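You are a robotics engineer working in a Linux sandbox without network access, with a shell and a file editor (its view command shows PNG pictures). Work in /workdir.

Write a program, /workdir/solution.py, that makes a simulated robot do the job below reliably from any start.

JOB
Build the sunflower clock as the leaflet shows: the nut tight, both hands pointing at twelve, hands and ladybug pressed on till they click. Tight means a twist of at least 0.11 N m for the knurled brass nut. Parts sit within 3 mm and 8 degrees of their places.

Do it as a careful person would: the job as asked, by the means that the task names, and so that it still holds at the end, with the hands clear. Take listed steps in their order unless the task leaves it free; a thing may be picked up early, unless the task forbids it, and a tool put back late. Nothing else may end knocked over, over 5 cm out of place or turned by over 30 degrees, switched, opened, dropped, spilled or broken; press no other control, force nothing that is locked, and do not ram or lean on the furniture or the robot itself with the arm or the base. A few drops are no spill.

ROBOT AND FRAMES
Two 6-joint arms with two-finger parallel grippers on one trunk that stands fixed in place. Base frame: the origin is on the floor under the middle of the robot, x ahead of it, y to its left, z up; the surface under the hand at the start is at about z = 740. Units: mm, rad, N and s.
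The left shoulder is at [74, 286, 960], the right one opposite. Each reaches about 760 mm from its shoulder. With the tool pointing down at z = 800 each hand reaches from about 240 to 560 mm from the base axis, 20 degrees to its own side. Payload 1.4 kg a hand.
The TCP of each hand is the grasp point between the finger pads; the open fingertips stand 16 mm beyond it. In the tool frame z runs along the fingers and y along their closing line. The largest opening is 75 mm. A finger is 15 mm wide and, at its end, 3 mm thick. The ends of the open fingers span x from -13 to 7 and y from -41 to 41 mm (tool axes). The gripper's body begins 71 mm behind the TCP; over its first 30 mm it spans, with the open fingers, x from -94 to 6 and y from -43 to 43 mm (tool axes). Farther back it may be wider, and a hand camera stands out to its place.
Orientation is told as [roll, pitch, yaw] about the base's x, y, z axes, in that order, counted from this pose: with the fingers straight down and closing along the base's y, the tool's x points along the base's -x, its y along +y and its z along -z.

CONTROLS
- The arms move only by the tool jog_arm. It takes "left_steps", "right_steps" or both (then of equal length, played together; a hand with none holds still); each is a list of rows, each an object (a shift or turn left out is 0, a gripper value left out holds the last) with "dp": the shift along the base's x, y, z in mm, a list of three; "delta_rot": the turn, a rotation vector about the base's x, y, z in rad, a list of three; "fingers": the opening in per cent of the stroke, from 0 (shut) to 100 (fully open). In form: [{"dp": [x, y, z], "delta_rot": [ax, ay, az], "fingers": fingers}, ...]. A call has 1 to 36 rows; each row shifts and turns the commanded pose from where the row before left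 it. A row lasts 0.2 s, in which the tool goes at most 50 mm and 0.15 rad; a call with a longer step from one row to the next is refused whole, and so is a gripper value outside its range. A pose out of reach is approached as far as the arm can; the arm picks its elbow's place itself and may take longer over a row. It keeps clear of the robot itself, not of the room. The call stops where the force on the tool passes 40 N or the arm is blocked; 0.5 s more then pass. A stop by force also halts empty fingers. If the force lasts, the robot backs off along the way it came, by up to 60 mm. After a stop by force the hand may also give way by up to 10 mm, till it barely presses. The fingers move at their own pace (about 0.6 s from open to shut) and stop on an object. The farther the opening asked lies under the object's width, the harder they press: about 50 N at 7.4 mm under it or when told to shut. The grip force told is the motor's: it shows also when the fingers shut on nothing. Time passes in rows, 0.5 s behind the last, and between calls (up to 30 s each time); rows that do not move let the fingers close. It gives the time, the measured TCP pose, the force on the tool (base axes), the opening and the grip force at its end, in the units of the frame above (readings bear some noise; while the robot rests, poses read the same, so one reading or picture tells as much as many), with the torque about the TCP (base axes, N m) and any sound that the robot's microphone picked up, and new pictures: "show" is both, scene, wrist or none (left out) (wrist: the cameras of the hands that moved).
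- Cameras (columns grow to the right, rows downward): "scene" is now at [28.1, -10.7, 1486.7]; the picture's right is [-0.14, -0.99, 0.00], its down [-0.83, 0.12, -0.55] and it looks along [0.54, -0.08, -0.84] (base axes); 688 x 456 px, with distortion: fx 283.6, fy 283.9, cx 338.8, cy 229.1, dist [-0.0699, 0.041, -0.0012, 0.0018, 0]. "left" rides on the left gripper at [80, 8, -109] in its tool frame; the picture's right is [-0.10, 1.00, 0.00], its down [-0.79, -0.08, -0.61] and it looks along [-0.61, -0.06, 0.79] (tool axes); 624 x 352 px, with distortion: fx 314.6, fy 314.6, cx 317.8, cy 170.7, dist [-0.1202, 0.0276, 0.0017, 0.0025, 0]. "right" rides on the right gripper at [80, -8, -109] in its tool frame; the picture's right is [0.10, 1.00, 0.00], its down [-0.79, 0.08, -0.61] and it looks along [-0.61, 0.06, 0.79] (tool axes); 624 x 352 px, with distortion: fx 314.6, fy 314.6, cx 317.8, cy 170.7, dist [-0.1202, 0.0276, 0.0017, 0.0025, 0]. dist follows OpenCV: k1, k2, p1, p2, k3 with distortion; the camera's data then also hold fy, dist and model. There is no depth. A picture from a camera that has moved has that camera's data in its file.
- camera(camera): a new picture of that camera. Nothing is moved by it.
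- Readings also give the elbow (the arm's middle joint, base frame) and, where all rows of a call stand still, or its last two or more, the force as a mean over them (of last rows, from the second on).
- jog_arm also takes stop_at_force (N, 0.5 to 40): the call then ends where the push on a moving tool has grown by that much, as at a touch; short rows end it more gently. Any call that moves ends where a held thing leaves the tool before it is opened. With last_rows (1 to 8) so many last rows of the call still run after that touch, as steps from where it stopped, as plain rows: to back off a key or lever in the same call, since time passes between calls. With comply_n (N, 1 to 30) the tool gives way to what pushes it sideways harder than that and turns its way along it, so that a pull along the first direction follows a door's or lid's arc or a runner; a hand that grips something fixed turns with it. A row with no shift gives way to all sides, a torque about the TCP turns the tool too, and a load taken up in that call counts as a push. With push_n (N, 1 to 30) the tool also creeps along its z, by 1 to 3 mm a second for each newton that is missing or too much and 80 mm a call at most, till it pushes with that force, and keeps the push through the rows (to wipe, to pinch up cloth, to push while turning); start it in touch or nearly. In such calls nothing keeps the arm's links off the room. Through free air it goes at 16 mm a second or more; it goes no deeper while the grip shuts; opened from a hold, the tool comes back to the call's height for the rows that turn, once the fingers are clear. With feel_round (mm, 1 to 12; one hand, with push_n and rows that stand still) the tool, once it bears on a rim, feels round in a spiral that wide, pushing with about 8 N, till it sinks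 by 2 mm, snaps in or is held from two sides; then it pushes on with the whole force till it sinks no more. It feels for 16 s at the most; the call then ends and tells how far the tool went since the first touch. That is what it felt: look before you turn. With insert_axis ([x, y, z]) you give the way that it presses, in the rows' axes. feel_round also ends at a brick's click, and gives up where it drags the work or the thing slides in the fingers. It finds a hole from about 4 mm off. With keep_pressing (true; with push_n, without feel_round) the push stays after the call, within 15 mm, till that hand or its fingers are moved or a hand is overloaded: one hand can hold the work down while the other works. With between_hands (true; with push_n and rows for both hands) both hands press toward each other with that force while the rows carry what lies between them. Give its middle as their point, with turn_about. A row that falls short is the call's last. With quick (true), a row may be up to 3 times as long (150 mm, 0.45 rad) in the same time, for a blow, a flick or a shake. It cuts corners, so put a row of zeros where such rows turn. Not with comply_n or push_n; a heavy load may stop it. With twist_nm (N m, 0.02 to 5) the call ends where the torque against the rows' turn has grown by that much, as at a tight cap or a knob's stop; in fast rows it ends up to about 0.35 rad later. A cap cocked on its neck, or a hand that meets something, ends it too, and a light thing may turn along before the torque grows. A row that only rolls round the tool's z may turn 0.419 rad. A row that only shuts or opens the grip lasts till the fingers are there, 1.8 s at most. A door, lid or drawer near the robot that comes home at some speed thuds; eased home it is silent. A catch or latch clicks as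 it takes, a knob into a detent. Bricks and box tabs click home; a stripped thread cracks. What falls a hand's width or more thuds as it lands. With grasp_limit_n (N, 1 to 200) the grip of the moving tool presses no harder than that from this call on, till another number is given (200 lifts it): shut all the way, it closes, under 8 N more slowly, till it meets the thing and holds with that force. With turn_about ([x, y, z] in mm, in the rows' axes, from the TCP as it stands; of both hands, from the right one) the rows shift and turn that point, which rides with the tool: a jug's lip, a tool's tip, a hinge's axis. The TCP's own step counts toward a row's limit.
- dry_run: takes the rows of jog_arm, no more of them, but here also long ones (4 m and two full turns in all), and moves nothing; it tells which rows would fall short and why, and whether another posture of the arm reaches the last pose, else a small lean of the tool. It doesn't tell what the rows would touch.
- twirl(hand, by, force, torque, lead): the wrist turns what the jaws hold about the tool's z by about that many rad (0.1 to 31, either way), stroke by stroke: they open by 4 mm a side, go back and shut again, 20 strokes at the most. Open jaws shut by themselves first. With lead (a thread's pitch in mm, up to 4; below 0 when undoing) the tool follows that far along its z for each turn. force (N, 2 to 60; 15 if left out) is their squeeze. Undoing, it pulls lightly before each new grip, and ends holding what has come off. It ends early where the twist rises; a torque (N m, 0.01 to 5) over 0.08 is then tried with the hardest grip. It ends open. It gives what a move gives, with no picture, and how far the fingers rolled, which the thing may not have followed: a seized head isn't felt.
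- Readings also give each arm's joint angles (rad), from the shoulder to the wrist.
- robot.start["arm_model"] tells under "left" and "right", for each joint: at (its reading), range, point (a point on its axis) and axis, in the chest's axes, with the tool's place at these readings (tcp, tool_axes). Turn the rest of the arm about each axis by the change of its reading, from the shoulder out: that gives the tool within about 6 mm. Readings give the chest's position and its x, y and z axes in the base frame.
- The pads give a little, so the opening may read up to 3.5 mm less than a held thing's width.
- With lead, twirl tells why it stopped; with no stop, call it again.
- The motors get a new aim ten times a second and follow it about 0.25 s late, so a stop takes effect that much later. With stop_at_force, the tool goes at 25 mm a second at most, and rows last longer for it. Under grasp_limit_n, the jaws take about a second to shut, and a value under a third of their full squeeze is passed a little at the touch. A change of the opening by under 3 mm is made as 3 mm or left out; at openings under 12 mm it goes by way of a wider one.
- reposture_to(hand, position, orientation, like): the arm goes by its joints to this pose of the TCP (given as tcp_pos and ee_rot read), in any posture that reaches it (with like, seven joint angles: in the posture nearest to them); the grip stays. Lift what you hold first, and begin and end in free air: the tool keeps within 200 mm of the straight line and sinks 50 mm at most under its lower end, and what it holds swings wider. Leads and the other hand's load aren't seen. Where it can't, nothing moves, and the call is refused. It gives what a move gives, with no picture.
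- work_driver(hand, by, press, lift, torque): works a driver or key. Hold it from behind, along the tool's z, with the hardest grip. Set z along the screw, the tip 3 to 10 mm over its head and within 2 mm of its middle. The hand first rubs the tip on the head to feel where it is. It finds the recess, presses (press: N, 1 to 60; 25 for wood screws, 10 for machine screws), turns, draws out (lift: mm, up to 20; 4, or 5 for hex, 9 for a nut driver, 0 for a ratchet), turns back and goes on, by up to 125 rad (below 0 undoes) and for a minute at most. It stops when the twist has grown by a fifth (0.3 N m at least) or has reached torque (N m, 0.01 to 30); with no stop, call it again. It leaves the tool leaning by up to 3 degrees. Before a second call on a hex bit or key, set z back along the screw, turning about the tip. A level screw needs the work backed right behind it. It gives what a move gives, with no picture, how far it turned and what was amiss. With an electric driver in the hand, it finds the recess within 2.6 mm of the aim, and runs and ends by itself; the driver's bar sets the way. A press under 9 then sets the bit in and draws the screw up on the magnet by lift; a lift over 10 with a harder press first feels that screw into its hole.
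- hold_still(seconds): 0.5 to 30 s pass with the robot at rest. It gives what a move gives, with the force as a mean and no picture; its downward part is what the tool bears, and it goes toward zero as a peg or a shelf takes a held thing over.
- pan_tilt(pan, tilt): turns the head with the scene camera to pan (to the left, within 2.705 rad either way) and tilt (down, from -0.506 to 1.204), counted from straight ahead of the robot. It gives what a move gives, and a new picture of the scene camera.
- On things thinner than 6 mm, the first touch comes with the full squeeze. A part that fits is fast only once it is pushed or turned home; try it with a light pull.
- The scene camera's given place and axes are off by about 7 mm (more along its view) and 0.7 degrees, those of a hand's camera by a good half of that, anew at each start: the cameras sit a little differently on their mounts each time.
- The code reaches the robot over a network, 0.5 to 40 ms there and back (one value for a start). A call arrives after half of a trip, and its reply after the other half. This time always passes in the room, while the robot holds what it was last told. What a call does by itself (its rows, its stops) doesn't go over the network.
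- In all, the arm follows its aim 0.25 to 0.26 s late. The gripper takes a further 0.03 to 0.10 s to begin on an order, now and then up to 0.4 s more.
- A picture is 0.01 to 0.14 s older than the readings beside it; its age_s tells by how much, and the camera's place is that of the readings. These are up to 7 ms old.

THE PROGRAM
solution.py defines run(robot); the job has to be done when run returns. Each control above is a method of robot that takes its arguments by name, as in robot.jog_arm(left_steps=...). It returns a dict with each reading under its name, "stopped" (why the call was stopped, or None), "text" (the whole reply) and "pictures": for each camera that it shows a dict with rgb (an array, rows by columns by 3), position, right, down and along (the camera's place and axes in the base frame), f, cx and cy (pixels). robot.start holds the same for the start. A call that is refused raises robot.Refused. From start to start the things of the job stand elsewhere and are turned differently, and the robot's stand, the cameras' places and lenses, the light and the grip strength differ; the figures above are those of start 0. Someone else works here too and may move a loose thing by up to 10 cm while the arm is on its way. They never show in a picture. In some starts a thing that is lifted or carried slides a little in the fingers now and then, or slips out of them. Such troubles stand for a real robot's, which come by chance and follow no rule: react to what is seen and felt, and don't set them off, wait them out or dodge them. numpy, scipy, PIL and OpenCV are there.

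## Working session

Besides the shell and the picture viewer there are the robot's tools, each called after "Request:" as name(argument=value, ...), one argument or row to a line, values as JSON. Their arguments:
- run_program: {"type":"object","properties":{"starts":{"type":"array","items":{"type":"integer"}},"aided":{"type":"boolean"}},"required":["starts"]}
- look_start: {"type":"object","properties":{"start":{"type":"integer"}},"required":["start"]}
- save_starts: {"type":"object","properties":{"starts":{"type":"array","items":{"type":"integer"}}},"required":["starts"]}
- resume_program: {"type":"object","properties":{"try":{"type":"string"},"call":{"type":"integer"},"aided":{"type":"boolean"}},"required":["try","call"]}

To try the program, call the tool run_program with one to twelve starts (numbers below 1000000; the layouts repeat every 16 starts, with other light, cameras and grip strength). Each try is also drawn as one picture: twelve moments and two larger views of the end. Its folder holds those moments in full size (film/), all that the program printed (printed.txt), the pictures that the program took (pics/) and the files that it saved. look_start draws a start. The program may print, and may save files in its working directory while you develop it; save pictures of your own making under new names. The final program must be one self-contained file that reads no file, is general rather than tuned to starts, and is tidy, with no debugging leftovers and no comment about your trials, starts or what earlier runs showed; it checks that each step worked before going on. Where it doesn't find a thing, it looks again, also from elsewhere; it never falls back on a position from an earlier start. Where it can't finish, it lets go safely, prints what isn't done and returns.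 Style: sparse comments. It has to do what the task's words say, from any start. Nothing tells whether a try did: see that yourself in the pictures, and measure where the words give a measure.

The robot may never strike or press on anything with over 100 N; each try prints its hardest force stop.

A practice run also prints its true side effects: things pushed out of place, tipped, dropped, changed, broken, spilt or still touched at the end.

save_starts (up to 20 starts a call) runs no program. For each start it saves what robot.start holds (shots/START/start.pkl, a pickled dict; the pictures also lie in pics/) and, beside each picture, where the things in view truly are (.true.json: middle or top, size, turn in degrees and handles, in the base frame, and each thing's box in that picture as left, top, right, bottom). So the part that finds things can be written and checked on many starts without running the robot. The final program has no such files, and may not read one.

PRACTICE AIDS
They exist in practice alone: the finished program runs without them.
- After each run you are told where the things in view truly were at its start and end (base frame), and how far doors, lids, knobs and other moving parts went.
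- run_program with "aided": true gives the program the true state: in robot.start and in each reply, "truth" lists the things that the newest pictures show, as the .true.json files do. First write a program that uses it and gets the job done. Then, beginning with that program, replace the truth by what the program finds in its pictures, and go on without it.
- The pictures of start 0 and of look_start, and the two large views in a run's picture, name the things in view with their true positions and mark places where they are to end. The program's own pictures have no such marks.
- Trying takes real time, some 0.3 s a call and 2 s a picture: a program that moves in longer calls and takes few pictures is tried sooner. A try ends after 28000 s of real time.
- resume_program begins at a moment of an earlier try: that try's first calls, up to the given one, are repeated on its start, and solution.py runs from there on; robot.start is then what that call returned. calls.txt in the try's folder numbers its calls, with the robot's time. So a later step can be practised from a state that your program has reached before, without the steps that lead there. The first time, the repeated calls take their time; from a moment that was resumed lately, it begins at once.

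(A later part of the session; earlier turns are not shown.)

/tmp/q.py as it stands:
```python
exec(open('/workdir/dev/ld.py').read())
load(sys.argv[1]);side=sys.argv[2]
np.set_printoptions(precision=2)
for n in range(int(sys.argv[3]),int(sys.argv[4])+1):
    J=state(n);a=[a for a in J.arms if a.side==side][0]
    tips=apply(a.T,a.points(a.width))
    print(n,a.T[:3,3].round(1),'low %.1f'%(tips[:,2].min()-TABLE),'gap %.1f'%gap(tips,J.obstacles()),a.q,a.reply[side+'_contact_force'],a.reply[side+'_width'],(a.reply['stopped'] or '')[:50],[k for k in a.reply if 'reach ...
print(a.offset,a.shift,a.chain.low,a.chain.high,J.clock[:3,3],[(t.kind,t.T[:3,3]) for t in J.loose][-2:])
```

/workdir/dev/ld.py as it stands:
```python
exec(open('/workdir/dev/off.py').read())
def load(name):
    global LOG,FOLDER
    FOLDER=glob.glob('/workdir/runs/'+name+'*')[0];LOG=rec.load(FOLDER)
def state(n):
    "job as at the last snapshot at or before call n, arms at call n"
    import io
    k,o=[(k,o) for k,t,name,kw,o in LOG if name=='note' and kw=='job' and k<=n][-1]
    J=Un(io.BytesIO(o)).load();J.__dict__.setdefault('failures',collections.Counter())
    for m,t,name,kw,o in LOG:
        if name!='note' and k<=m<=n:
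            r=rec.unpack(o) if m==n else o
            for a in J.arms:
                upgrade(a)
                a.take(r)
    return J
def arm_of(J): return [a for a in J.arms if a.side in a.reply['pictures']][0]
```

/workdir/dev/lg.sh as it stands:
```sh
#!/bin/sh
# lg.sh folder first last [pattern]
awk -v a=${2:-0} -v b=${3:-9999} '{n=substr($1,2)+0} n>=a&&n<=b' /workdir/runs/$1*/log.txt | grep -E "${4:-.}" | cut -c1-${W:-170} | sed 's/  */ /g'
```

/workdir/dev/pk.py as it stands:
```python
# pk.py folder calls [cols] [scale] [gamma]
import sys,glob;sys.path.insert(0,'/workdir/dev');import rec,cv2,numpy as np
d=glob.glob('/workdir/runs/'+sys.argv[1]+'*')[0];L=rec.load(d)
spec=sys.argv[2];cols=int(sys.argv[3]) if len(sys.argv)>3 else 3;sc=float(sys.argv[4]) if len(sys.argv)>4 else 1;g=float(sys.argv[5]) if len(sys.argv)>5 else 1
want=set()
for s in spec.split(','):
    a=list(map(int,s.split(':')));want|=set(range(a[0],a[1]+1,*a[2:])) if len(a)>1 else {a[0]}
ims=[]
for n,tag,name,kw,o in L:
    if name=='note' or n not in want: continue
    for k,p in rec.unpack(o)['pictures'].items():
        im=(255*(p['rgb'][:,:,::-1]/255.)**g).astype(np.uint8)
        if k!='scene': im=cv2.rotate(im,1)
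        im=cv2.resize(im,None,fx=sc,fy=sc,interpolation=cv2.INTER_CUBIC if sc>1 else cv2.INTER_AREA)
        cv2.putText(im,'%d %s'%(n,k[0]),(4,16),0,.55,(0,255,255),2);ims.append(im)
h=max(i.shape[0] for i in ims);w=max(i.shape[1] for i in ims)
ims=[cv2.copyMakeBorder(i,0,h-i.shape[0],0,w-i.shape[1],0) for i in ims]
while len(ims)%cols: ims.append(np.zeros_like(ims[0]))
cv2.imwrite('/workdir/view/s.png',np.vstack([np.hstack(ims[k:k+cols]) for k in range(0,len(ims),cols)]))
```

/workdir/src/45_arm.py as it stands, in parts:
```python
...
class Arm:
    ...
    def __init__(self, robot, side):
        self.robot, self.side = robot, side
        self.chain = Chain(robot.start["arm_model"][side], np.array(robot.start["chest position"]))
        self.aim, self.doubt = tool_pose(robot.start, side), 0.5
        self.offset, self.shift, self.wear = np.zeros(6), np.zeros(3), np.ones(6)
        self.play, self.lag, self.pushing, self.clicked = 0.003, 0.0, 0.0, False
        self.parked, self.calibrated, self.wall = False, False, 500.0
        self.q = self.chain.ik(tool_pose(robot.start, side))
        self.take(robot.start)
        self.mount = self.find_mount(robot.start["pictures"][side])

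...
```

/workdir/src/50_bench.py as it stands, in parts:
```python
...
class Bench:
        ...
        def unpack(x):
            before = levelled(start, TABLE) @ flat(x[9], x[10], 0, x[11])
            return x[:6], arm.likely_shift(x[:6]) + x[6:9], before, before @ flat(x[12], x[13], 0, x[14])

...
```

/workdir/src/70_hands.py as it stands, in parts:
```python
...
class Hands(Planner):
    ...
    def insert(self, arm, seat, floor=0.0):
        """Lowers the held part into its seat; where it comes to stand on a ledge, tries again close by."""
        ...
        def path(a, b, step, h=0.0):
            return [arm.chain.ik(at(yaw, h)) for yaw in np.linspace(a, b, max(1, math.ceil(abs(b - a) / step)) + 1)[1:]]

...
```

```bash
cd /workdir && W=200 dev/lg.sh 044_start99 329 545 'PLAN|landed|miss|TROUBLE|SLID|settled nut|stroke|stop' | cut -c1-120; python dev/pk.py 044_start99 331:360,485:520 7 0.45 0.8
```

```text
[329] PLAN nut [ 296.7 -540.2] ('right', 0.0, 1.05) seat [0. 0.] via None
[332] miss [-1.3 -0.7 -1.3 0.2 0. 0.4]
[334] SLID 1.7 px
[354] landed 17.60000000000001 [ 1.6 3. 26.4] [ 2.8 6. 21.5 0.8 0. 0. ] [0.4, -0.8, 8.4] False
[364] landed 17.60000000000001 [ 0.3 1.5 15.7] [-0.4 1. 12.9 -0.2 0.3 -0.1] [3.4, 0.2, 7.9] False
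[371] landed 17.60000000000001 [-0.9 -0.1 15.7] [-0.8 0.3 15.2 -1.2 -0.1 -0.4] [0.2, 0.5, 1.6] False
[377] landed 17.60000000000001 [ 0.3 -0.4 17.8] [-0.4 -1. 16.5 -0.5 -0. -0.2] [-4.1, -0.7, 2.3] False
[388] landed 17.60000000000001 [-0.4 -0.4 16.5] [-0.7 -0.6 15.4 -0.2 0.3 -0. ] [2.8, 1.1, 5.1] False
[394] landed 17.60000000000001 [-1.3 -0.7 16.8] [-1.4 -0.9 16.3 -0.4 0.2 -0.1] [0.4, 0.9, 3.3] False
[400] landed 17.60000000000001 [-1. -0.7 17.3] [-1. -0.8 16.8 -0.2 0.3 -0.2] [-1.1, 0.5, 3.5] False
[419] landed 17.60000000000001 [-0.5 -0.4 18.2] [-1.1 -1.2 16.7 -0.3 0.2 0.1] [-1.4, -0.2, 4.0] False
[426] landed 17.60000000000001 [-0.2 0.2 19.2] [-1.1 -1.3 16.1 -0.2 0.2 -0.1] [-2.9, 0.2, 4.4] False
[434] landed 17.60000000000001 [ 0.3 0.7 17.9] [-0.3 -0.4 15.6 -0.5 -0.2 -0.1] [0.6, 0.9, 4.8] False
[441] landed 17.60000000000001 [ 1.3 0.2 18.3] [ 0.7 -0.4 15.5 0.2 -0.1 -0.1] [-0.9, 0.9, 3.2] False
[449] landed 17.60000000000001 [-0.8 -1.3 16.2] [-1. -1.5 15. -0.4 0.3 0.2] [-1.1, 0.6, 4.2] False
[459] landed 17.60000000000001 [-0.5 -0.6 16.5] [-0.4 -0.5 15.7 -0.7 -0.2 -0.2] [1.3, 0.4, 4.5] False
[466] landed 17.60000000000001 [ 0.1 -0.9 17.6] [-0.2 -1.1 16.7 -0.6 -0.4 -0.2] [-2.6, 0.1, 2.8] False
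[479] landed 17.60000000000001 [-1.3 -0. 16.9] [-1.4 -0. 16.4 -0.7 0.8 -0.2] [1.7, 0.1, 3.9] False
[481] SLID 7.4 px
[489] landed None [ 5.5 11.6 10.3] [ 8.4 16.4 -1.6 -8.8 5.8 0.9] [0.9, 0.4, 1.0] False
[493] settled nut 0.08 80 [ 0. -0.1 -1.3 0. -0. -0. ]
[496] TROUBLE the fingers don't get down to their place
[503] settled nut 0.08 84 [ 0. -0. -0.5 -0. -0. 0. ]
[505] TROUBLE the nut doesn't take the thread
[514] settled nut 0.09 97 [ 0.3 0.4 6.6 -0.1 0.1 -0. ]
[514] PLAN nut [ 484.4 -204.1] ('right', 0.0, 0.0) seat [0. 0.] via None
[517] miss [ 1.3 1.1 1.3 0.1 -0.3 0. ]
[528] landed None [-2.3 0.5 12.7] [-3. 0.5 8.7 0.2 0.9 -0.2] [2.1, 0.8, 6.0] False
[531] settled nut 0.54 86 [ 0.4 -0.1 0.3 0.6 0.3 -0. ]
[534] stroke 4.1 0.05 [ 2.8 -2.1 2.5]
[537] settled nut 0.50 86 [-0. -0.2 -0.1 0.3 0.3 -0. ]
[540] stroke 8.2 0.03 [ 4.3 -3.3 2.1]
[543] settled nut 0.50 86 [-0.1 -0.5 -0.7 0.7 0.4 -0. ]
```

View /workdir/view/s.png

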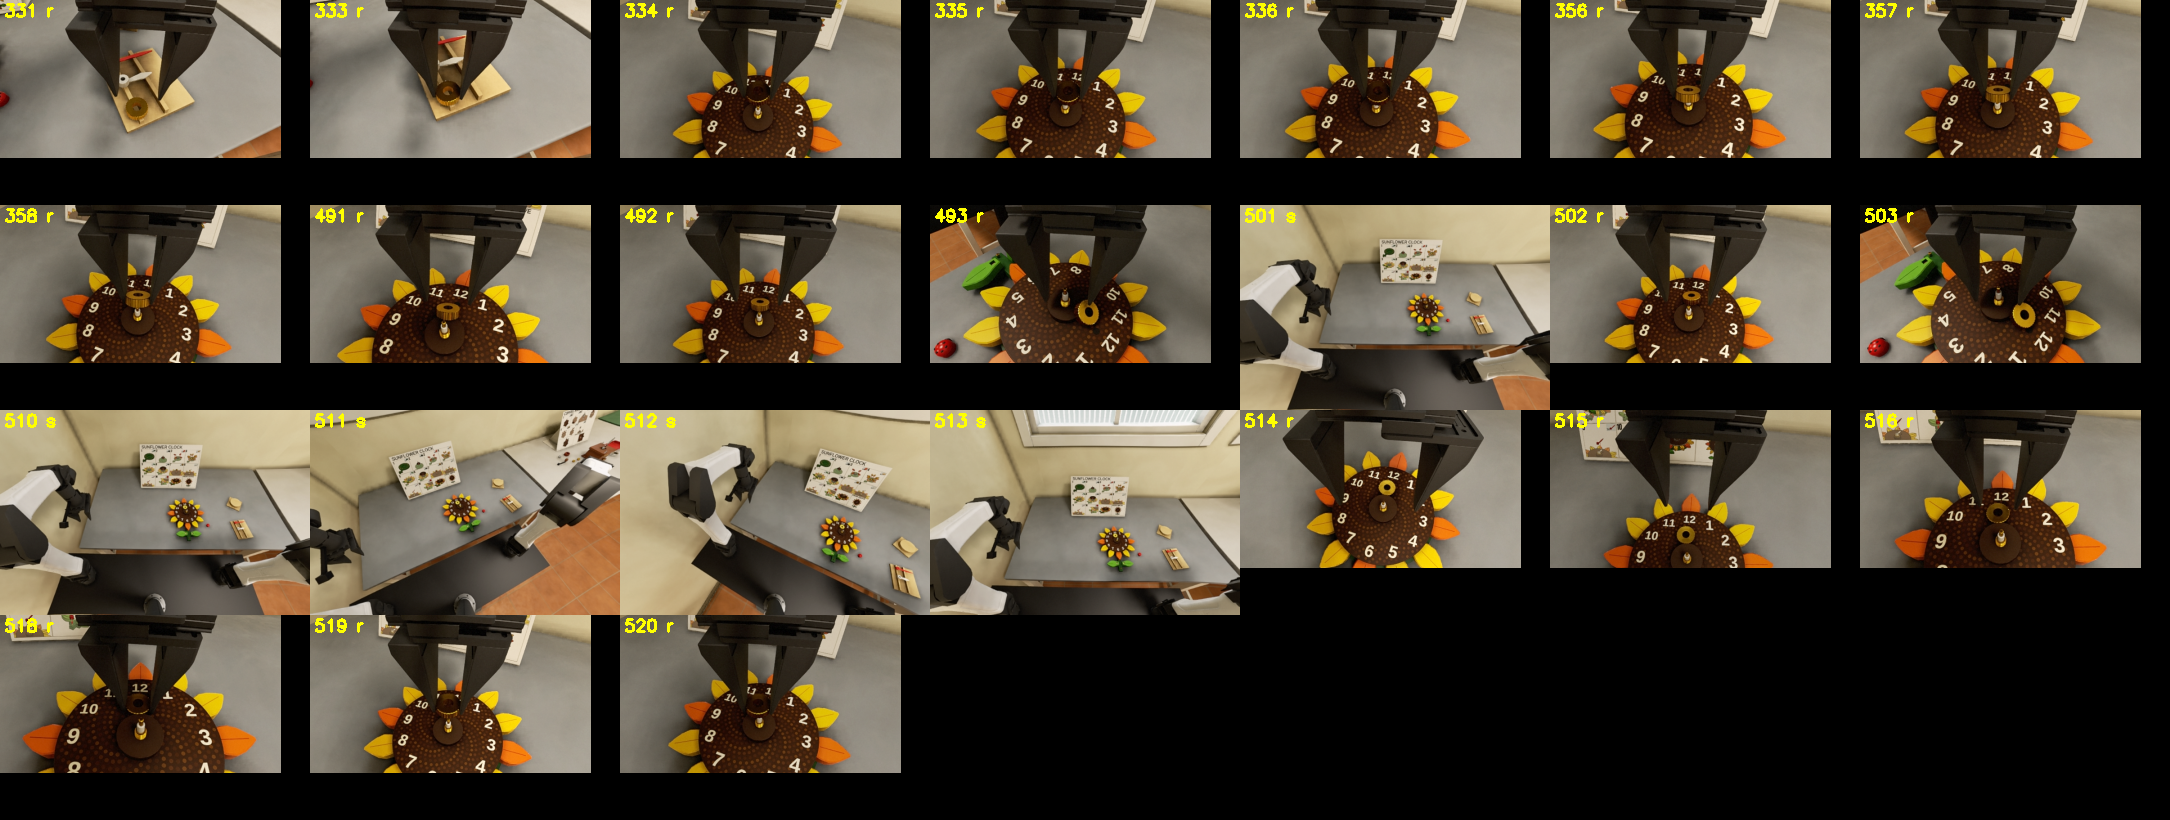

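```bash
cd /workdir && W=200 dev/lg.sh 044_start99 332 366 '.' | cut -c1-110; python /tmp/q.py 044_start99 right 334 354 | cut -c1-110; cat > dev/t68.py <<'EOF'
# zoom on the pinch: t68.py RUN calls
import sys,glob;sys.path.insert(0,'/workdir/dev');import rec,cv2,numpy as np
ims=[]
for spec in sys.argv[1:]:
    r,ns=spec.split(':');L=rec.load(glob.glob('/workdir/runs/'+r+'*')[0])
    for n,tag,name,kw,o in L:
        if name!='note' and str(n) in ns.split(','):
            for k,p in rec.unpack(o)['pictures'].items():
                im=cv2.rotate((255*(p['rgb'][:,:,::-1]/255.)**.6).astype(np.uint8),1)[150:270,250:370]
                im=cv2.resize(im,None,fx=2.5,fy=2.5,interpolation=cv2.INTER_CUBIC);cv2.putText(im,r[-3:]+':%d'%n,(4,16),0,.55,(0,255,255),2);ims.append(im)
while len(ims)%6: ims.append(np.zeros_like(ims[0]))
cv2.imwrite('/workdir/view/s.png',np.vstack([np.hstack(ims[k:k+6]) for k in range(0,len(ims),6)]))
EOF
python dev/t68.py 044_start99:333,334,335,336,356,357,358,366,481,519,520,521
```

```text
[332] miss [-1.3 -0.7 -1.3 0.2 0. 0.4]
[333] nut 0.34 26 [ 0.1 0.5 0. 0. -0. -0.2]
[334] clock 0.80 331 [-1.1 -0.2 -1.1 0.9 0.9 -0. ]
[334] nut 0.62 47 [ 0.4 0.5 0.6 0.9 -0.5 0.2]
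[334] nut 0.63 48 [ 0.3 0.2 1.5 1.7 -1.1 -0.3]
[334] nut 0.62 47 [ 1. 1.5 0.8 11.2 -6.5 0.3]
[334] nut 0.58 44 [ 0.3 0.3 0.2 -6.3 3.5 -0. ]
[334] SLID 1.7 px
[334] over [-2.3 0.5 48.5 0.5 -1.7 0.5]
[335] clock 0.77 304 [-0.5 1.2 -0.2 0.4 0. 0.4]
[335] nut 0.70 53 [ 0. -0. 0.3 0.6 -0.4 -0. ]
[335] nut 0.72 54 [-0.1 -0.1 0.7 1.3 -0.8 -0.3]
[335] nut 0.68 51 [ 0.2 0.5 0.2 8.6 -5. 0. ]
[335] nut 0.72 59 [-0.2 -0.3 -0.1 -6.5 3.7 -0.4]
[335] hover [ 1.3 -0.4 32.7 -0.1 -0.5 -0.1]
[336] clock 0.77 296 [ 0.6 0.4 -0.5 -0.1 -0.2 -0.1]
[336] nut 0.65 49 [-0.1 -0.1 0.2 0.3 -0.2 -0.2]
[336] nut 0.63 47 [-0.1 -0.2 0.9 1.4 -0.9 -1.4]
[336] nut 0.61 46 [ 0.2 0.5 0.3 9.1 -5.2 -0.1]
[336] nut 0.64 52 [-0.2 -0.3 -0. -6.7 3.8 -0.4]
[336] hover [ 1.1 1.1 27.5 0.4 -0.1 -0. ]
[342] aimed [0. 0.] [ 1.1 1.6 26.9 0.3 -0. -0. ]
[348] aimed [0. 0.] [ 1.2 1.9 27. 0.3 -0. -0.1]
[352] aimed [0. 0.] [ 1.3 3.1 26.8 -0. 0.4 0.1]
[354] landed 17.60000000000001 [ 1.6 3. 26.4] [ 2.8 6. 21.5 0.8 0. 0. ] [0.4, -0.8, 8.4] False
[358] clock 0.78 310 [-0.6 -0.3 1.6 0. 0.1 -0. ]
[358] nut 0.34 26 [-0.7 -1.1 -0.4 -0.1 0.1 -0.1]
[358] nut 0.45 33 [ -1.8 -3.1 -2.4 -10.6 6.1 -1.3]
[358] nut 0.32 22 [-0.6 -0.9 -0.4 5.7 -3.3 -0.2]
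[358] nut 0.28 22 [-0.4 -0.5 -0.1 -1.3 0.7 -0.1]
[358] hover [ 1.1 4.5 29.6 1. -0.4 -0.1]
[360] aimed [0. 0.] [-0.4 -0.2 23.3 -0.5 0.2 -0.1]
[364] landed 17.60000000000001 [ 0.3 1.5 15.7] [-0.4 1. 12.9 -0.2 0.3 -0.1] [3.4, 0.2, 7.9] False
[366] clock 0.71 268 [ 0.4 -1. 0.2 0.4 -0.5 0.2]
[366] nut 0.29 22 [-0.3 -1.3 -0.5 -0.2 0.1 0.2]
[366] nut 0.41 30 [ -1.8 -3.1 -2.4 -10.9 6.3 -2.2]
[366] nut 0.25 16 [-0.4 -1.1 -0.6 0.1 -0.1 -0.1]
[366] nut 0.27 22 [-0.1 -0.6 -0.1 0.5 -0.3 -0.2]
[366] hover [-1.6 0.7 20.5 -1.1 0.2 -0.3]
334 [ 453.  -207.1  855.2] low 98.9 gap 25.1 [ 0.25  0.77  1.27  1.11  1.58 -0.04] [-2.6, -0.4, -0.2] 24.7  []
335 [ 454.6 -209.8  839.2] low 82.9 gap 13.2 [ 0.23  0.81  1.26  1.09  1.56 -0.05] [-1.8, 0.3, -0.4] 24.7  []
336 [ 455.7 -208.2  833.6] low 77.3 gap 10.2 [ 0.23  0.82  1.27  1.07  1.56 -0.05] [2.3, 0.0, 4.2] 24.7  []
337 [ 456.1 -208.   834.5] low 78.2 gap 10.7 [ 0.23  0.82  1.27  1.07  1.56 -0.05] [1.2, -0.2, 1.0] 24.7  []
338 [ 456.  -207.9  834. ] low 77.7 gap 10.5 [ 0.23  0.82  1.27  1.07  1.55 -0.05] [0.3, -0.3, 1.8] 24.7  []
339 [ 456.  -207.9  834. ] low 77.7 gap 10.5 [ 0.23  0.82  1.27  1.07  1.55 -0.05] [-1.3, 0.2, 1.9] 24.7  []
340 [ 456.3 -207.8  834.1] low 77.9 gap 10.6 [ 0.23  0.81  1.27  1.06  1.55 -0.05] [2.1, 0.5, 1.8] 24.7  []
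341 [ 456.4 -207.8  834.3] low 78.0 gap 10.7 [ 0.23  0.82  1.27  1.07  1.55 -0.05] [-0.7, -1.2, 0.9] 24.7  []
342 [ 456.1 -207.8  832.9] low 76.6 gap 10.2 [ 0.23  0.82  1.27  1.07  1.55 -0.05] [-0.8, -0.3, 6.6] 24.7  []
343 [ 456.3 -207.7  833.9] low 77.6 gap 10.6 [ 0.23  0.82  1.27  1.07  1.55 -0.05] [-1.5, -0.7, 4.0] 24.7  []
344 [ 456.4 -207.6  834.2] low 77.9 gap 10.7 [ 0.23  0.82  1.27  1.07  1.55 -0.05] [-0.6, -0.6, 2.6] 24.7  []
345 [ 456.5 -207.6  834.1] low 77.9 gap 10.7 [ 0.23  0.81  1.27  1.06  1.55 -0.05] [1.5, 0.2, 3.7] 24.7  []
346 [ 456.6 -207.6  833.9] low 77.7 gap 10.7 [ 0.23  0.82  1.27  1.06  1.55 -0.05] [2.0, 0.0, 3.5] 24.7  []
347 [ 456.7 -207.5  833.8] low 77.6 gap 10.6 [ 0.23  0.82  1.27  1.06  1.55 -0.05] [1.0, 0.3, 3.1] 24.7  []
348 [ 456.3 -207.5  833. ] low 76.7 gap 10.4 [ 0.23  0.82  1.27  1.07  1.55 -0.05] [-2.7, -1.7, 7.5] 24.7  []
349 [ 456.9 -207.1  833.7] low 77.3 gap 10.2 [ 0.23  0.82  1.26  1.07  1.55 -0.05] [-0.1, 0.3, 4.6] 24.7  []
350 [ 457.  -207.1  833.8] low 77.4 gap 10.2 [ 0.23  0.82  1.26  1.07  1.55 -0.05] [0.5, 0.7, 2.9] 24.7  []
351 [ 457.1 -207.1  833.7] low 77.3 gap 10.2 [ 0.23  0.82  1.26  1.07  1.55 -0.05] [-0.7, 0.1, 3.2] 24.7  []
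352 [ 457.4 -206.8  832.8] low 76.4 gap 9.9 [ 0.23  0.84  1.24  1.09  1.55 -0.05] [1.4, -0.5, 6.4] 24.7  []
353 [ 457.6 -207.1  832.4] low 76.0 gap 10.3 [ 0.23  0.84  1.24  1.09  1.55 -0.05] [-0.7, -0.8, 9.4] 24.7  []
354 [ 460.2 -206.   827.5] low 71.1 gap 9.7 [ 0.23  0.84  1.26  1.05  1.55 -0.05] [0.4, -0.8, 8.4] 24.7  []
[ 0.   -0.    0.02  0.    0.    0.05] [ 4.05 -2.31  3.58] [-2.58 -1.54  0.03 -1.54  0.03 -2.06] [3.02 2.06 3.0
```

View /workdir/view/s.png

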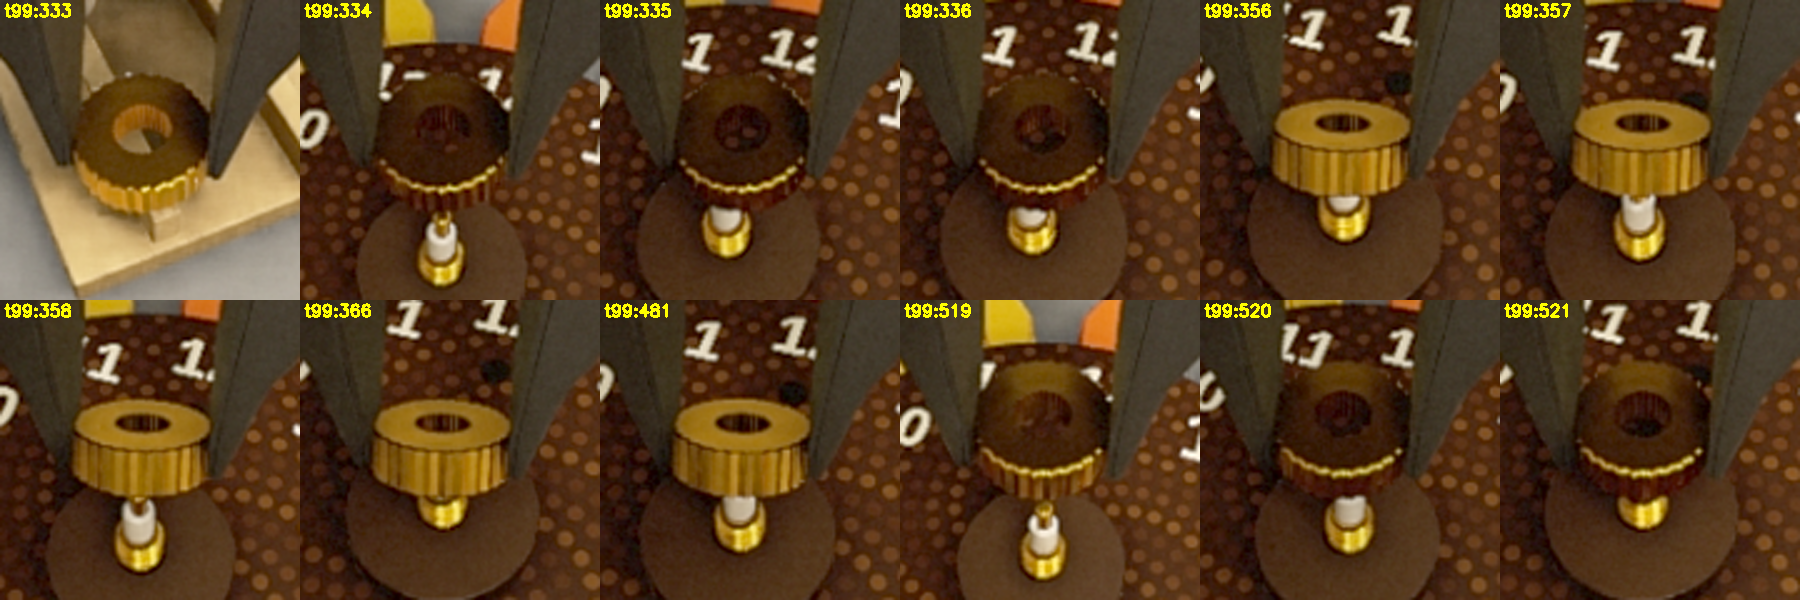

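```bash
cd /workdir && ls && wc -l src/* && cat src/70_hands*
```

```text
build.sh
dev
old
pics
runs
shots
solution.py
src
start0
view
   113 src/10_geom.py
   293 src/20_vision.py
    32 src/25_hand.py
   142 src/30_parts.py
   146 src/35_find.py
    65 src/40_kin.py
   209 src/45_arm.py
   289 src/50_bench.py
   219 src/60_plan.py
   385 src/70_hands.py
   226 src/80_job.py
  2119 total


# ---------------------------------------------------------------- handling parts

class Hands(Planner):
    """The part in hand is held, and H is its pose in the tool's frame."""

    def opening(self, arm, U, width, things):
        """The widest opening that keeps the fingers well clear at the pose U."""
        rooms = {w: min(4, gap(apply(U, arm.points(w)), things)) for w in np.minimum(75, width + np.array([16, 12, 8]))}
        return float(max(rooms, key=rooms.get))

    def close_in(self, arm, U):
        for _ in range(3):
            arm.line(U, step=10)
            miss = (arm.T - U)[:3, 3]
            if abs(miss[2]) < 1.5 and norm(miss) < 3:
                return
        if norm(miss) > 4.5:
            raise Trouble("the fingers don't get down to their place")

    def take(self, thing, way):
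        """Grips the thing; gives False if it lies otherwise than planned."""
        arm, pitch, yaw = self.way = way
        G, width, planned = hold(thing.kind, pitch, yaw), HOLDS[thing.kind][yaw][2], thing.T
        lookout = self.vantage(arm, thing.middle, [0]) if pitch < -0.6 else None
        self.travel(arm, stand_off(planned @ G) if lookout is None else lookout, min(75, width + 16), show=True)
        self.rescan(arm.view(), thing)
        self.replans += 1
        moved, turn = untwist(inv(planned @ G) @ thing.T @ G), 0.3 * self.replans
        if norm(moved[:3]) > 22 or norm(moved[3:]) > turn or not self.takes(thing, thing.T, [way]):
            return False
        opening = self.opening(arm, thing.T @ G, width, self.obstacles(thing))
        if lookout is not None:
            self.travel(arm, raised(stand_off(thing.T @ G, 22), 25))
        arm.line(stand_off(thing.T @ G, 22), step=25 if lookout is None else 8, opening=opening, show=True)
        found = self.pin_down(arm.view(), thing, thing.T)
        if found.good(0.35, 10):
            planned, thing.T = thing.T, found.T
            if abs(heading(inv(planned) @ thing.T)) > turn:
                return False
        elif found.total >= 10:
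            self.lose(thing, "the %s isn't under the fingers")
        self.replans = 0
        self.close_in(arm, thing.T @ G)
        H = inv(arm.T) @ thing.T
        log("   miss", untwist(G @ H) * DEG)  #D
        H[1, 3] -= (H @ G)[1, 3]
        arm.grip(0, show=True)
        if abs(arm.width - width + 1) > 3.5:
            self.lose(thing, "the fingers missed the %s")
        self.loose.remove(thing)
        self.held, self.H, thing.racked = thing, H, False
        found = self.in_hand(arm, arm.view(), (6, 4, 3, 2, 2), [2, 1, 0.3, 0.015, 0.015, 0.08])
        if found.good(0.35, 12):
            self.H = inv(arm.T) @ found.T
        return True

    def in_hand(self, arm, view, reaches, sigma, shape=None, tipped=0.0):
        """Fits the held part; sigma is about the pinch, with y along the closing line."""
        x, z, _ = HOLDS[self.held.kind][self.way[2]]
        pinch = flat(x, 0, z + 3, self.way[2])
        T = arm.T @ self.H @ pinch @ pose(R=about(1, tipped)) @ inv(pinch)
        return self.pin_down(view, self.held, T, (0,), reaches, sigma, pinch, shape)

    def has_slipped(self, arm):
        return arm.width < HOLDS[self.held.kind][self.way[2]][2] - 6

    def let_go(self, arm, lift=40):
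        """Opens, rises and looks."""
        width = HOLDS[self.held.kind][self.way[2]][2] if self.held else arm.width
        near = [(s, T) for s, T in self.obstacles() if gap(apply(arm.T, arm.points(width + 3)), [(s, T)]) > 0.5]
        self.held = None
        arm.grip(self.opening(arm, arm.T, width, near))
        arm.line(raised(arm.T, lift), show=True)

    def put_down(self, arm, T):
        thing = self.held
        self.travel(arm, raised(T, 22) @ inv(self.H), show=True)
        self.check_grip(arm, arm.view())
        path = arm.straight(arm.T, T @ inv(self.H), 8)
        self.touch(arm, path + path[-1:], 1.5)
        thing.T = levelled(arm.T @ self.H, T[2, 3])
        self.loose.append(thing)
        self.let_go(arm)
        self.rescan(arm.view(), thing)

    def touch(self, arm, path, push, **options):
        """Follows a path that may end in contact, with a push at its end."""
        why = arm.follow(path, free=False, push=np.r_[np.zeros(len(path)), push / 2, push][2:], **options)
        if why:
            raise Trouble("the %s arm was stopped: %s" % (arm.side, why))

    def check_grip(self, arm, view):
        """Takes note if the part has slid in the fingers."""
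        if self.has_slipped(arm):
            raise Trouble("the %s has slipped out" % self.held.kind)
        T, P = arm.T @ self.H, self.held.shape.points
        P, shape = P[view.within(view.project(apply(T, P)))], NUT_TOP if self.held.kind == "nut" else None
        large = self.held.kind in BRINKS
        found = self.in_hand(arm, view, (6, 4, 3, 2, 2), [1.5 + large, 0.7, 1 + 1.5 * large, 0.015, 0.03, 0.06], shape)
        if not found.good(0.85, 15):
            wide = [self.in_hand(arm, view, (16, 12, 8, 5, 3, 2, 2), [5, 0.7, 4, 0.015, 0.15, 0.15], shape)]
            wide += [self.in_hand(arm, view, (8, 5, 3, 2, 2), [1.5, 0.7, 1, 0.015, 0.1, 0.06], shape, a) for a in (0.2, -0.2)]
            found = max([found] + wide, key=lambda f: f.share + 0.15 * (f is found))
        shift = np.linalg.norm(view.project(apply(found.T, P)) - view.project(apply(T, P)), axis=1).mean()
        if found.good(0.5, 15) and shift > 1.5 or large and found.good(0.6, 25):
            shift > 1.5 and log("   SLID %.1f px" % shift)  #D
            self.H = inv(arm.T) @ found.T

    def regard(self, arm, far=False, others=()):
        """Brings the clock and the part in hand up to date with the newest picture."""
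        view = arm.view()
        mine = [(self.held.shape, arm.T @ self.H)] if self.held else others
        clock = self.clock_in(view, [4, 4, 3, 0.015, 0.015, 0.02 + 0.03 * far], (16, 12) * far + (8, 5, 3, 2, 2), mine)
        if clock is None:
            raise Trouble("the clock isn't where it was")
        self.clock = clock
        if self.held:
            self.check_grip(arm, view)
        return view

    def off(self, arm, seat):
        """The held part's pose as seen from the seat."""
        return inv(self.clock @ seat) @ arm.T @ self.H

    def hover(self, arm, seat, h):
        for _ in range(3):
            arm.line(raised(self.clock @ seat, h) @ inv(self.H), show=True)
            if self.off(arm, seat)[2, 3] > h - 4.5:
                break
        self.regard(arm)
        log("  hover", untwist(self.off(arm, seat)) * DEG)  #D

    def approach(self, arm, seat):
        """Brings the held part over its seat; gives the height above the seat of the first ledge to aim for."""
        kind = self.held.kind
        top, first = LEDGES[kind][0] - seat[2, 3], TIGHTEST.get(kind, LEDGES[kind][0]) - seat[2, 3]
        for _ in range(3):
            self.travel(arm, raised(self.clock @ seat, top + 22) @ inv(self.H), show=True)
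            self.regard(arm, far=True)
            log("  over", untwist(self.off(arm, seat)) * DEG)  #D
            if norm(self.off(arm, seat)[:2, 3]) < 12:
                break
        if arm.slack(self.clock @ seat @ inv(self.H)) <= 0 or lean(self.H @ hold(kind, *self.way[1:])) > 0.35:
            raise Trouble("the %s can't be brought to its seat as it is held" % kind)
        self.hover(arm, seat, top + 7)
        if first < top:
            self.hover(arm, seat, first + 5)
        return first

    def sink(self, arm, seat, level, push=0.0):
        """Lowers the part straight toward a height above its seat; gives the height that it gets to."""
        path = arm.straight(arm.T, raised(arm.T, min(-0.5, level - self.off(arm, seat)[2, 3])), 5)
        self.touch(arm, path + path[-1:] * bool(push), push)
        return self.off(arm, seat)[2, 3]

    def descend(self, arm, seat, aim, ledges, floor):
        """Lowers the part gently past the ledges; gives the one that it comes to stand on and where, or None."""
        within = 0.45 if self.held.kind in SNAPS else 0.7
        for _ in range(3):
            if self.off(arm, seat)[2, 3] < ledges[0] + 3:
                arm.follow([arm.joints - np.eye(6)[1] * 0.01])
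            turn = arm.aim_at(self.H, self.clock @ seat @ flat(*aim, ledges[0]), within)
            self.touch(arm, [arm.joints + np.eye(6)[1] * (turn + 0.004)], 0)
            log("  aimed", aim, untwist(self.off(arm, seat)) * DEG)  #D
            if norm(self.off(arm, seat)[:2, 3] - aim) < 1.6 or self.off(arm, seat)[2, 3] < ledges[0] - 2.8:
                break
        for ledge in ledges:
            height = self.sink(arm, seat, ledge - 3.5)
            stood = self.off(arm, seat)[:3, 3]
            if height > ledge - 2.5 and self.sink(arm, seat, ledge - 1, 3.0) > ledge - 3.3:
                return ledge, stood
        height = self.sink(arm, seat, floor, 2.5)
        ledge = min(ledges + [floor + (self.held.kind in SNAPS)], key=lambda z: abs(z - height))
        return (ledge if ledge in ledges else None), stood

    def insert(self, arm, seat, floor=0.0):
        """Lowers the held part into its seat; where it comes to stand on a ledge, tries again close by."""
        kind = self.held.kind
        first, ledges = self.approach(arm, seat), [z - seat[2, 3] for z in LEDGES[kind]]
        spots = np.array(list(itertools.product(np.arange(-3, 3.1, 0.25), repeat=2)))
        close = np.linalg.norm(spots[:, None] - spots, axis=2) < 0.75
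        sight = unit(inv(self.clock @ seat)[:2, :3] @ (arm.T @ arm.mount)[:3, 2])
        chance = np.exp(-0.5 * (spots @ sight + 0.6 * (kind in SNAPS)) ** 2 - (spots @ [-sight[1], sight[0]]) ** 2)
        for _ in range(20):
            arm.clicked = False
            ledge, stood = self.descend(arm, seat, spots[(close @ chance).argmax()], [z for z in ledges if z <= first], floor)
            log("  landed", ledge, stood, untwist(self.off(arm, seat)) * DEG, arm.reply[arm.side + "_contact_force"], arm.clicked)  #D
            if kind == "dial" and ledge in (None, ledges[-1]):
                if self.turn_in(arm, seat):
                    return
            elif ledge is None and (self.press_home(arm, seat) if kind in SNAPS else kind == "nut" or self.bed_in(arm, seat)):
                return
            elif ledge is not None:
                first = min(ledges, key=lambda z: abs(z - stood[2]))
                T = arm.T @ self.H
                ray = (T - arm.T @ arm.mount)[:3, 3]
                self.H = inv(arm.T) @ pose(ray * np.clip(0.7 * (first - stood[2]), -2.5, 2.5) / ray[2]) @ T
            chance *= np.where(np.linalg.norm(spots - stood[:2], axis=1) < 0.75, 0.25, 1)
            arm.bear(arm.T, 0, rows=1)
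            self.hover(arm, seat, first + 6)
        raise Trouble("the %s doesn't go into its seat" % kind)

    def bed_in(self, arm, seat):
        """Presses the part down lightly, and sees that it has gone down and not merely tipped in the fingers."""
        if self.held.kind in BRINKS and self.off(arm, seat)[2, 3] > 2.2:
            return False
        self.sink(arm, seat, 0, 4.0)
        arm.bear(arm.T, 0, rows=1, show=True)
        before = self.H
        self.check_grip(arm, arm.view())
        log("  bedded", untwist(self.off(arm, seat)) * DEG)  #D
        return self.off(arm, seat)[2, 3] < 4.5 and lean(inv(before) @ self.H) < 0.17

    def turn_in(self, arm, seat):
        """Turns the dial to and fro till its pin drops in."""
        for swing in (0, 0.05, 0.11, 0.2):
            turns = np.r_[np.arange(0, swing, 0.015), np.arange(swing, -swing, -0.015), np.arange(-swing, 0, 0.03), 0]
            path = [arm.chain.ik(self.clock @ seat @ flat(0, 0, 0, a) @ inv(self.H)) for a in turns]
            if swing:
                arm.follow(path, free=False, push=2.5)
                log("  turned", untwist(self.off(arm, seat)) * DEG)  #D
            if self.off(arm, seat)[2, 3] < 2.5:
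                self.sink(arm, seat, 0, 4.0)
                arm.bear(arm.T, 0, rows=1)
                self.built = [(s, seat_of(s, T) if "petal" in KINDS[s] else T) for s, T in self.built]
                return True
        return False

    def press_home(self, arm, seat):
        """Presses till the part clicks, if it still points the right way."""
        arm.jog([{}], show=True)
        self.regard(arm)
        log("  poised", untwist(self.off(arm, seat)) * DEG)  #D
        if abs(heading(self.off(arm, seat))) > 0.09 and not arm.clicked:
            return False
        T = arm.T
        for force in (12, 17, 23, 30):
            if not arm.clicked and arm.slack(T, arm.width, force) > 0:
                arm.bear(T, force)
                log("  press", force, arm.reply[arm.side + "_contact_force"], arm.clicked, (arm.T - T)[:3, 3])  #D
        arm.bear(raised(T, -1.0 * arm.clicked), 0)
        return arm.clicked

    def settled(self, view, kind, seat, others):
        """The best fit of a part about its seat, with its pose on the clock, and whether it sits there."""
        shape, sigma, reaches = SHAPES[kind], [1, 1, 0.7, 0.02, 0.06, 0.06], (6, 4, 3, 2, 2)
        if kind == "nut":
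            shape, sigma, reaches = NUT_TOP, [0.7, 0.7, 4, 0.02, 0.02, 0.01], (9,) + reaches
        elif kind in SNAPS:
            sigma = [1, 1, 0.3, 0.02, 0.02, 0.1]
        x = BRINKS.get(kind, 0)
        brink = pose((x, 0, 3.5 * (kind == "nut")))
        starts = [(pose(R=about(1, a)), sigma) for a in ((0.12, 0, 0.26) if x else (0,))]
        if x:
            starts.append((pose((7 - x, 0, 5), about(1, 0.35)) @ pose((x - 7, 0, 0)), [2, 1, 2, 0.04, 0.08, 0.06]))
        elif kind in SNAPS:
            starts += [(flat(0, 0, 0, a), sigma) for a in (0.14, -0.14, 0.28, -0.28)]
        fits = [refine(view, [(shape, pose((-x, 0, 0)))], self.clock @ seat @ brink @ T, s, others, reaches) for T, s in starts]
        found = max(fits, key=lambda f: f.share + 0.04 * (f is fits[0]))
        E = inv(self.clock @ seat @ brink) @ (ladybug_heading(view, found.T, 0.45) if kind == "ladybug" else found.T)
        log("  settled %s %s %d" % (kind, " ".join("%.2f" % f.share for f in fits), found.total), untwist(E) * DEG)  #D
        sits = norm(E[:2, 3]) < 2.8 and abs(E[2, 3]) < (7 if kind == "nut" else 3) and lean(E) < 0.33
        sits &= kind in SNAPS or abs(heading(E)) < 0.14
        found.T = seat @ brink @ (pose(R=E[:3, :3]) if sits and kind != "nut" else E) @ pose((-x, 0, 0))
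        return found, sits

    def seated(self, view, kind, seat):
        """The part's pose on the clock if the picture shows it in its seat (the nut: on its thread), else None."""
        found, sits = self.settled(view, kind, seat, [(s, self.clock @ T) for s, T in self.built])
        return found.T if sits and found.good(0.3 if kind == "movement" else 0.4, 12) else None

    def inspect(self, view):
        """Notes how the petals and leaves droop; the seat of one that has left it counts as open again."""
        for entry in [(s, T) for s, T in self.built if KINDS[s] in BRINKS]:
            rest = [(s, T) for s, T in self.built if T is not entry[1]]
            kind, seat = KINDS[entry[0]], seat_of(*entry)
            found, sits = self.settled(view, kind, seat, [(s, self.clock @ T) for s, T in rest])
            if sits and found.good(0.6, 20):
                self.built = rest + [(entry[0], found.T)]
            elif found.total > 45 and (found.share < 0.25 or not sits and found.share > 0.8):
                self.built, self.lost = rest, apply(self.clock @ seat, entry[0].middle)
                self.open[kind].append(seat)
                raise Trouble("a %s has left its seat" % kind)

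    def tick_off(self, kind, seat, T):
        self.built.append((NUT_TOP if kind == "nut" else SHAPES[kind], seat if kind in ("movement", "dial") else T))
        self.open[kind] = [s for s in self.open[kind] if not np.array_equal(s, seat)]
        self.failures.clear()

    def install(self, arm, seat):
        kind = self.held.kind
        self.insert(arm, seat)
        self.lost, self.placed = apply(self.clock @ seat, SHAPES[kind].middle), kind
        self.let_go(arm)
        for _ in range(2):
            view = self.regard(arm, kind == "dial", [(SHAPES[kind], self.clock @ seat)])
            if (T := self.seated(view, kind, seat)) is not None:
                self.tick_off(kind, seat, T)
                return self.inspect(view) if kind in BRINKS else None
            arm.line(raised(arm.T, 30), show=True)
        raise Trouble("the %s isn't in its seat" % kind)

    def slide(self, way, goal):
        """Slides the clock over the table by its movement."""
        arm, pitch, yaw = way
        G, planned = SEATS["movement"][0] @ hold("movement", pitch, yaw), self.clock
        self.travel(arm, stand_off(planned @ G), 68, show=True)
        self.regard(arm, far=True)
        if norm((self.clock - planned)[:2, 3]) > 15:
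            return
        arm.line(stand_off(self.clock @ G, 22), show=True)
        self.regard(arm)
        self.close_in(arm, self.clock @ G)
        arm.grip(0)
        start, H = levelled(self.clock, self.clock[2, 3]), inv(arm.T) @ self.clock
        n = math.ceil(max(norm((goal - start)[:2, 3]) / 8, abs(wrap(heading(goal) - heading(start))) / 0.06))
        arm.follow([arm.chain.ik(T @ inv(H)) for T in between(start, levelled(goal, start[2, 3]), n)], free=False, push=1.5)
        arm.bear(arm.T, 0, rows=1)
        self.clock = levelled(arm.T @ H, start[2, 3])
        self.let_go(arm)
        self.inspect(self.regard(arm, far=True))

    def twist_on(self, arm):
        """The moment with which the nut resists a clockwise turn, friction included."""
        axis = arm.T[:3, 2]
        return float(np.array(arm.reply[arm.side + "_moment"]) @ axis / axis[2])

    def is_tight(self, arm, idle):
        """Whether several readings agree on a twist well over what the nut needs."""
        readings = [self.twist_on(arm) - idle]
        while len(readings) < 5 and np.mean(readings) > TIGHT:
            arm.jog([{}])
            readings.append(self.twist_on(arm) - idle)
        log("  twist", np.array(readings) * 100, arm.clicked)  #D
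        return np.mean(readings) > TIGHT + 0.06

    def screw(self, arm, pitch):
        """Runs the nut down its thread stroke by stroke, and tightens it."""
        seat, G = SEATS["nut"][0], hold("nut", pitch, 0)
        low, high = self.stroke(arm, pitch, self.clock)
        idle, careful, run = [0.04], 0, 0.0

        def at(yaw, h=0.0):
            return flat(*(self.clock @ seat)[:3, 3], yaw) @ raised(G, h)

        def path(a, b, step, h=0.0):
            return [arm.chain.ik(at(yaw, h)) for yaw in np.linspace(a, b, max(1, math.ceil(abs(b - a) / step)) + 1)[1:]]

        def now():
            return (low + high) / 2 + wrap(heading(arm.T @ inv(G)) - (low + high) / 2)

        while run < 80:
            back = arm.straight(arm.T, at(now(), 10), 10) + path(now(), high, 0.14, 10) + [arm.chain.ik(at(high, 9))]
            arm.glide(back, opening=42, show=True)
            self.regard(arm)
            self.seated(arm.view(), "nut", seat)  #D
            self.close_in(arm, at(high))
            arm.grip(0)
            if abs(arm.width - 24.7) > 3.5:
                break
            while now() - low > 0.25:
                start = now()
                if careful:
                    arm.follow(path(start, start - 0.15, 0.04) + [arm.chain.ik(at(start - 0.15))] * 2, free=False, push=8.0)
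                    log("  slow %.2f %.3f" % (run, start - now()), "lead %.3f" % (arm.chain.ik(arm.aim) - arm.q)[5])  #D
                    if self.is_tight(arm, np.median(idle)):
                        arm.bear(at(now()), 0, rows=2)
                        return self.let_go(arm)
                    careful = careful - 1 if self.twist_on(arm) - np.median(idle) < TIGHT else 3
                elif arm.follow(path(start, low, 0.14), free=False, push=4.0, twist_nm=0.14):
                    careful = 3
                    log("  stop %.1f %.2f" % (run + start - now(), self.twist_on(arm)), arm.reply["stopped"][:30] if arm.reply["stopped"] else "")  #D
                else:
                    careful = 3 * (self.twist_on(arm) - np.median(idle) > TIGHT)
                    idle.append(self.twist_on(arm))
                    log("  stroke %.1f %.2f" % (run + start - now(), self.twist_on(arm)), (inv(at(now())) @ arm.T)[:3, 3])  #D
                run += max(0.1, start - now())
                if run > 80:
                    break
            arm.bear(at(now()), 0, rows=1)
            arm.grip(42)
        self.threaded, self.lost = False, apply(self.clock, seat[:3, 3])
        raise Trouble("the nut doesn't take the thread")
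```

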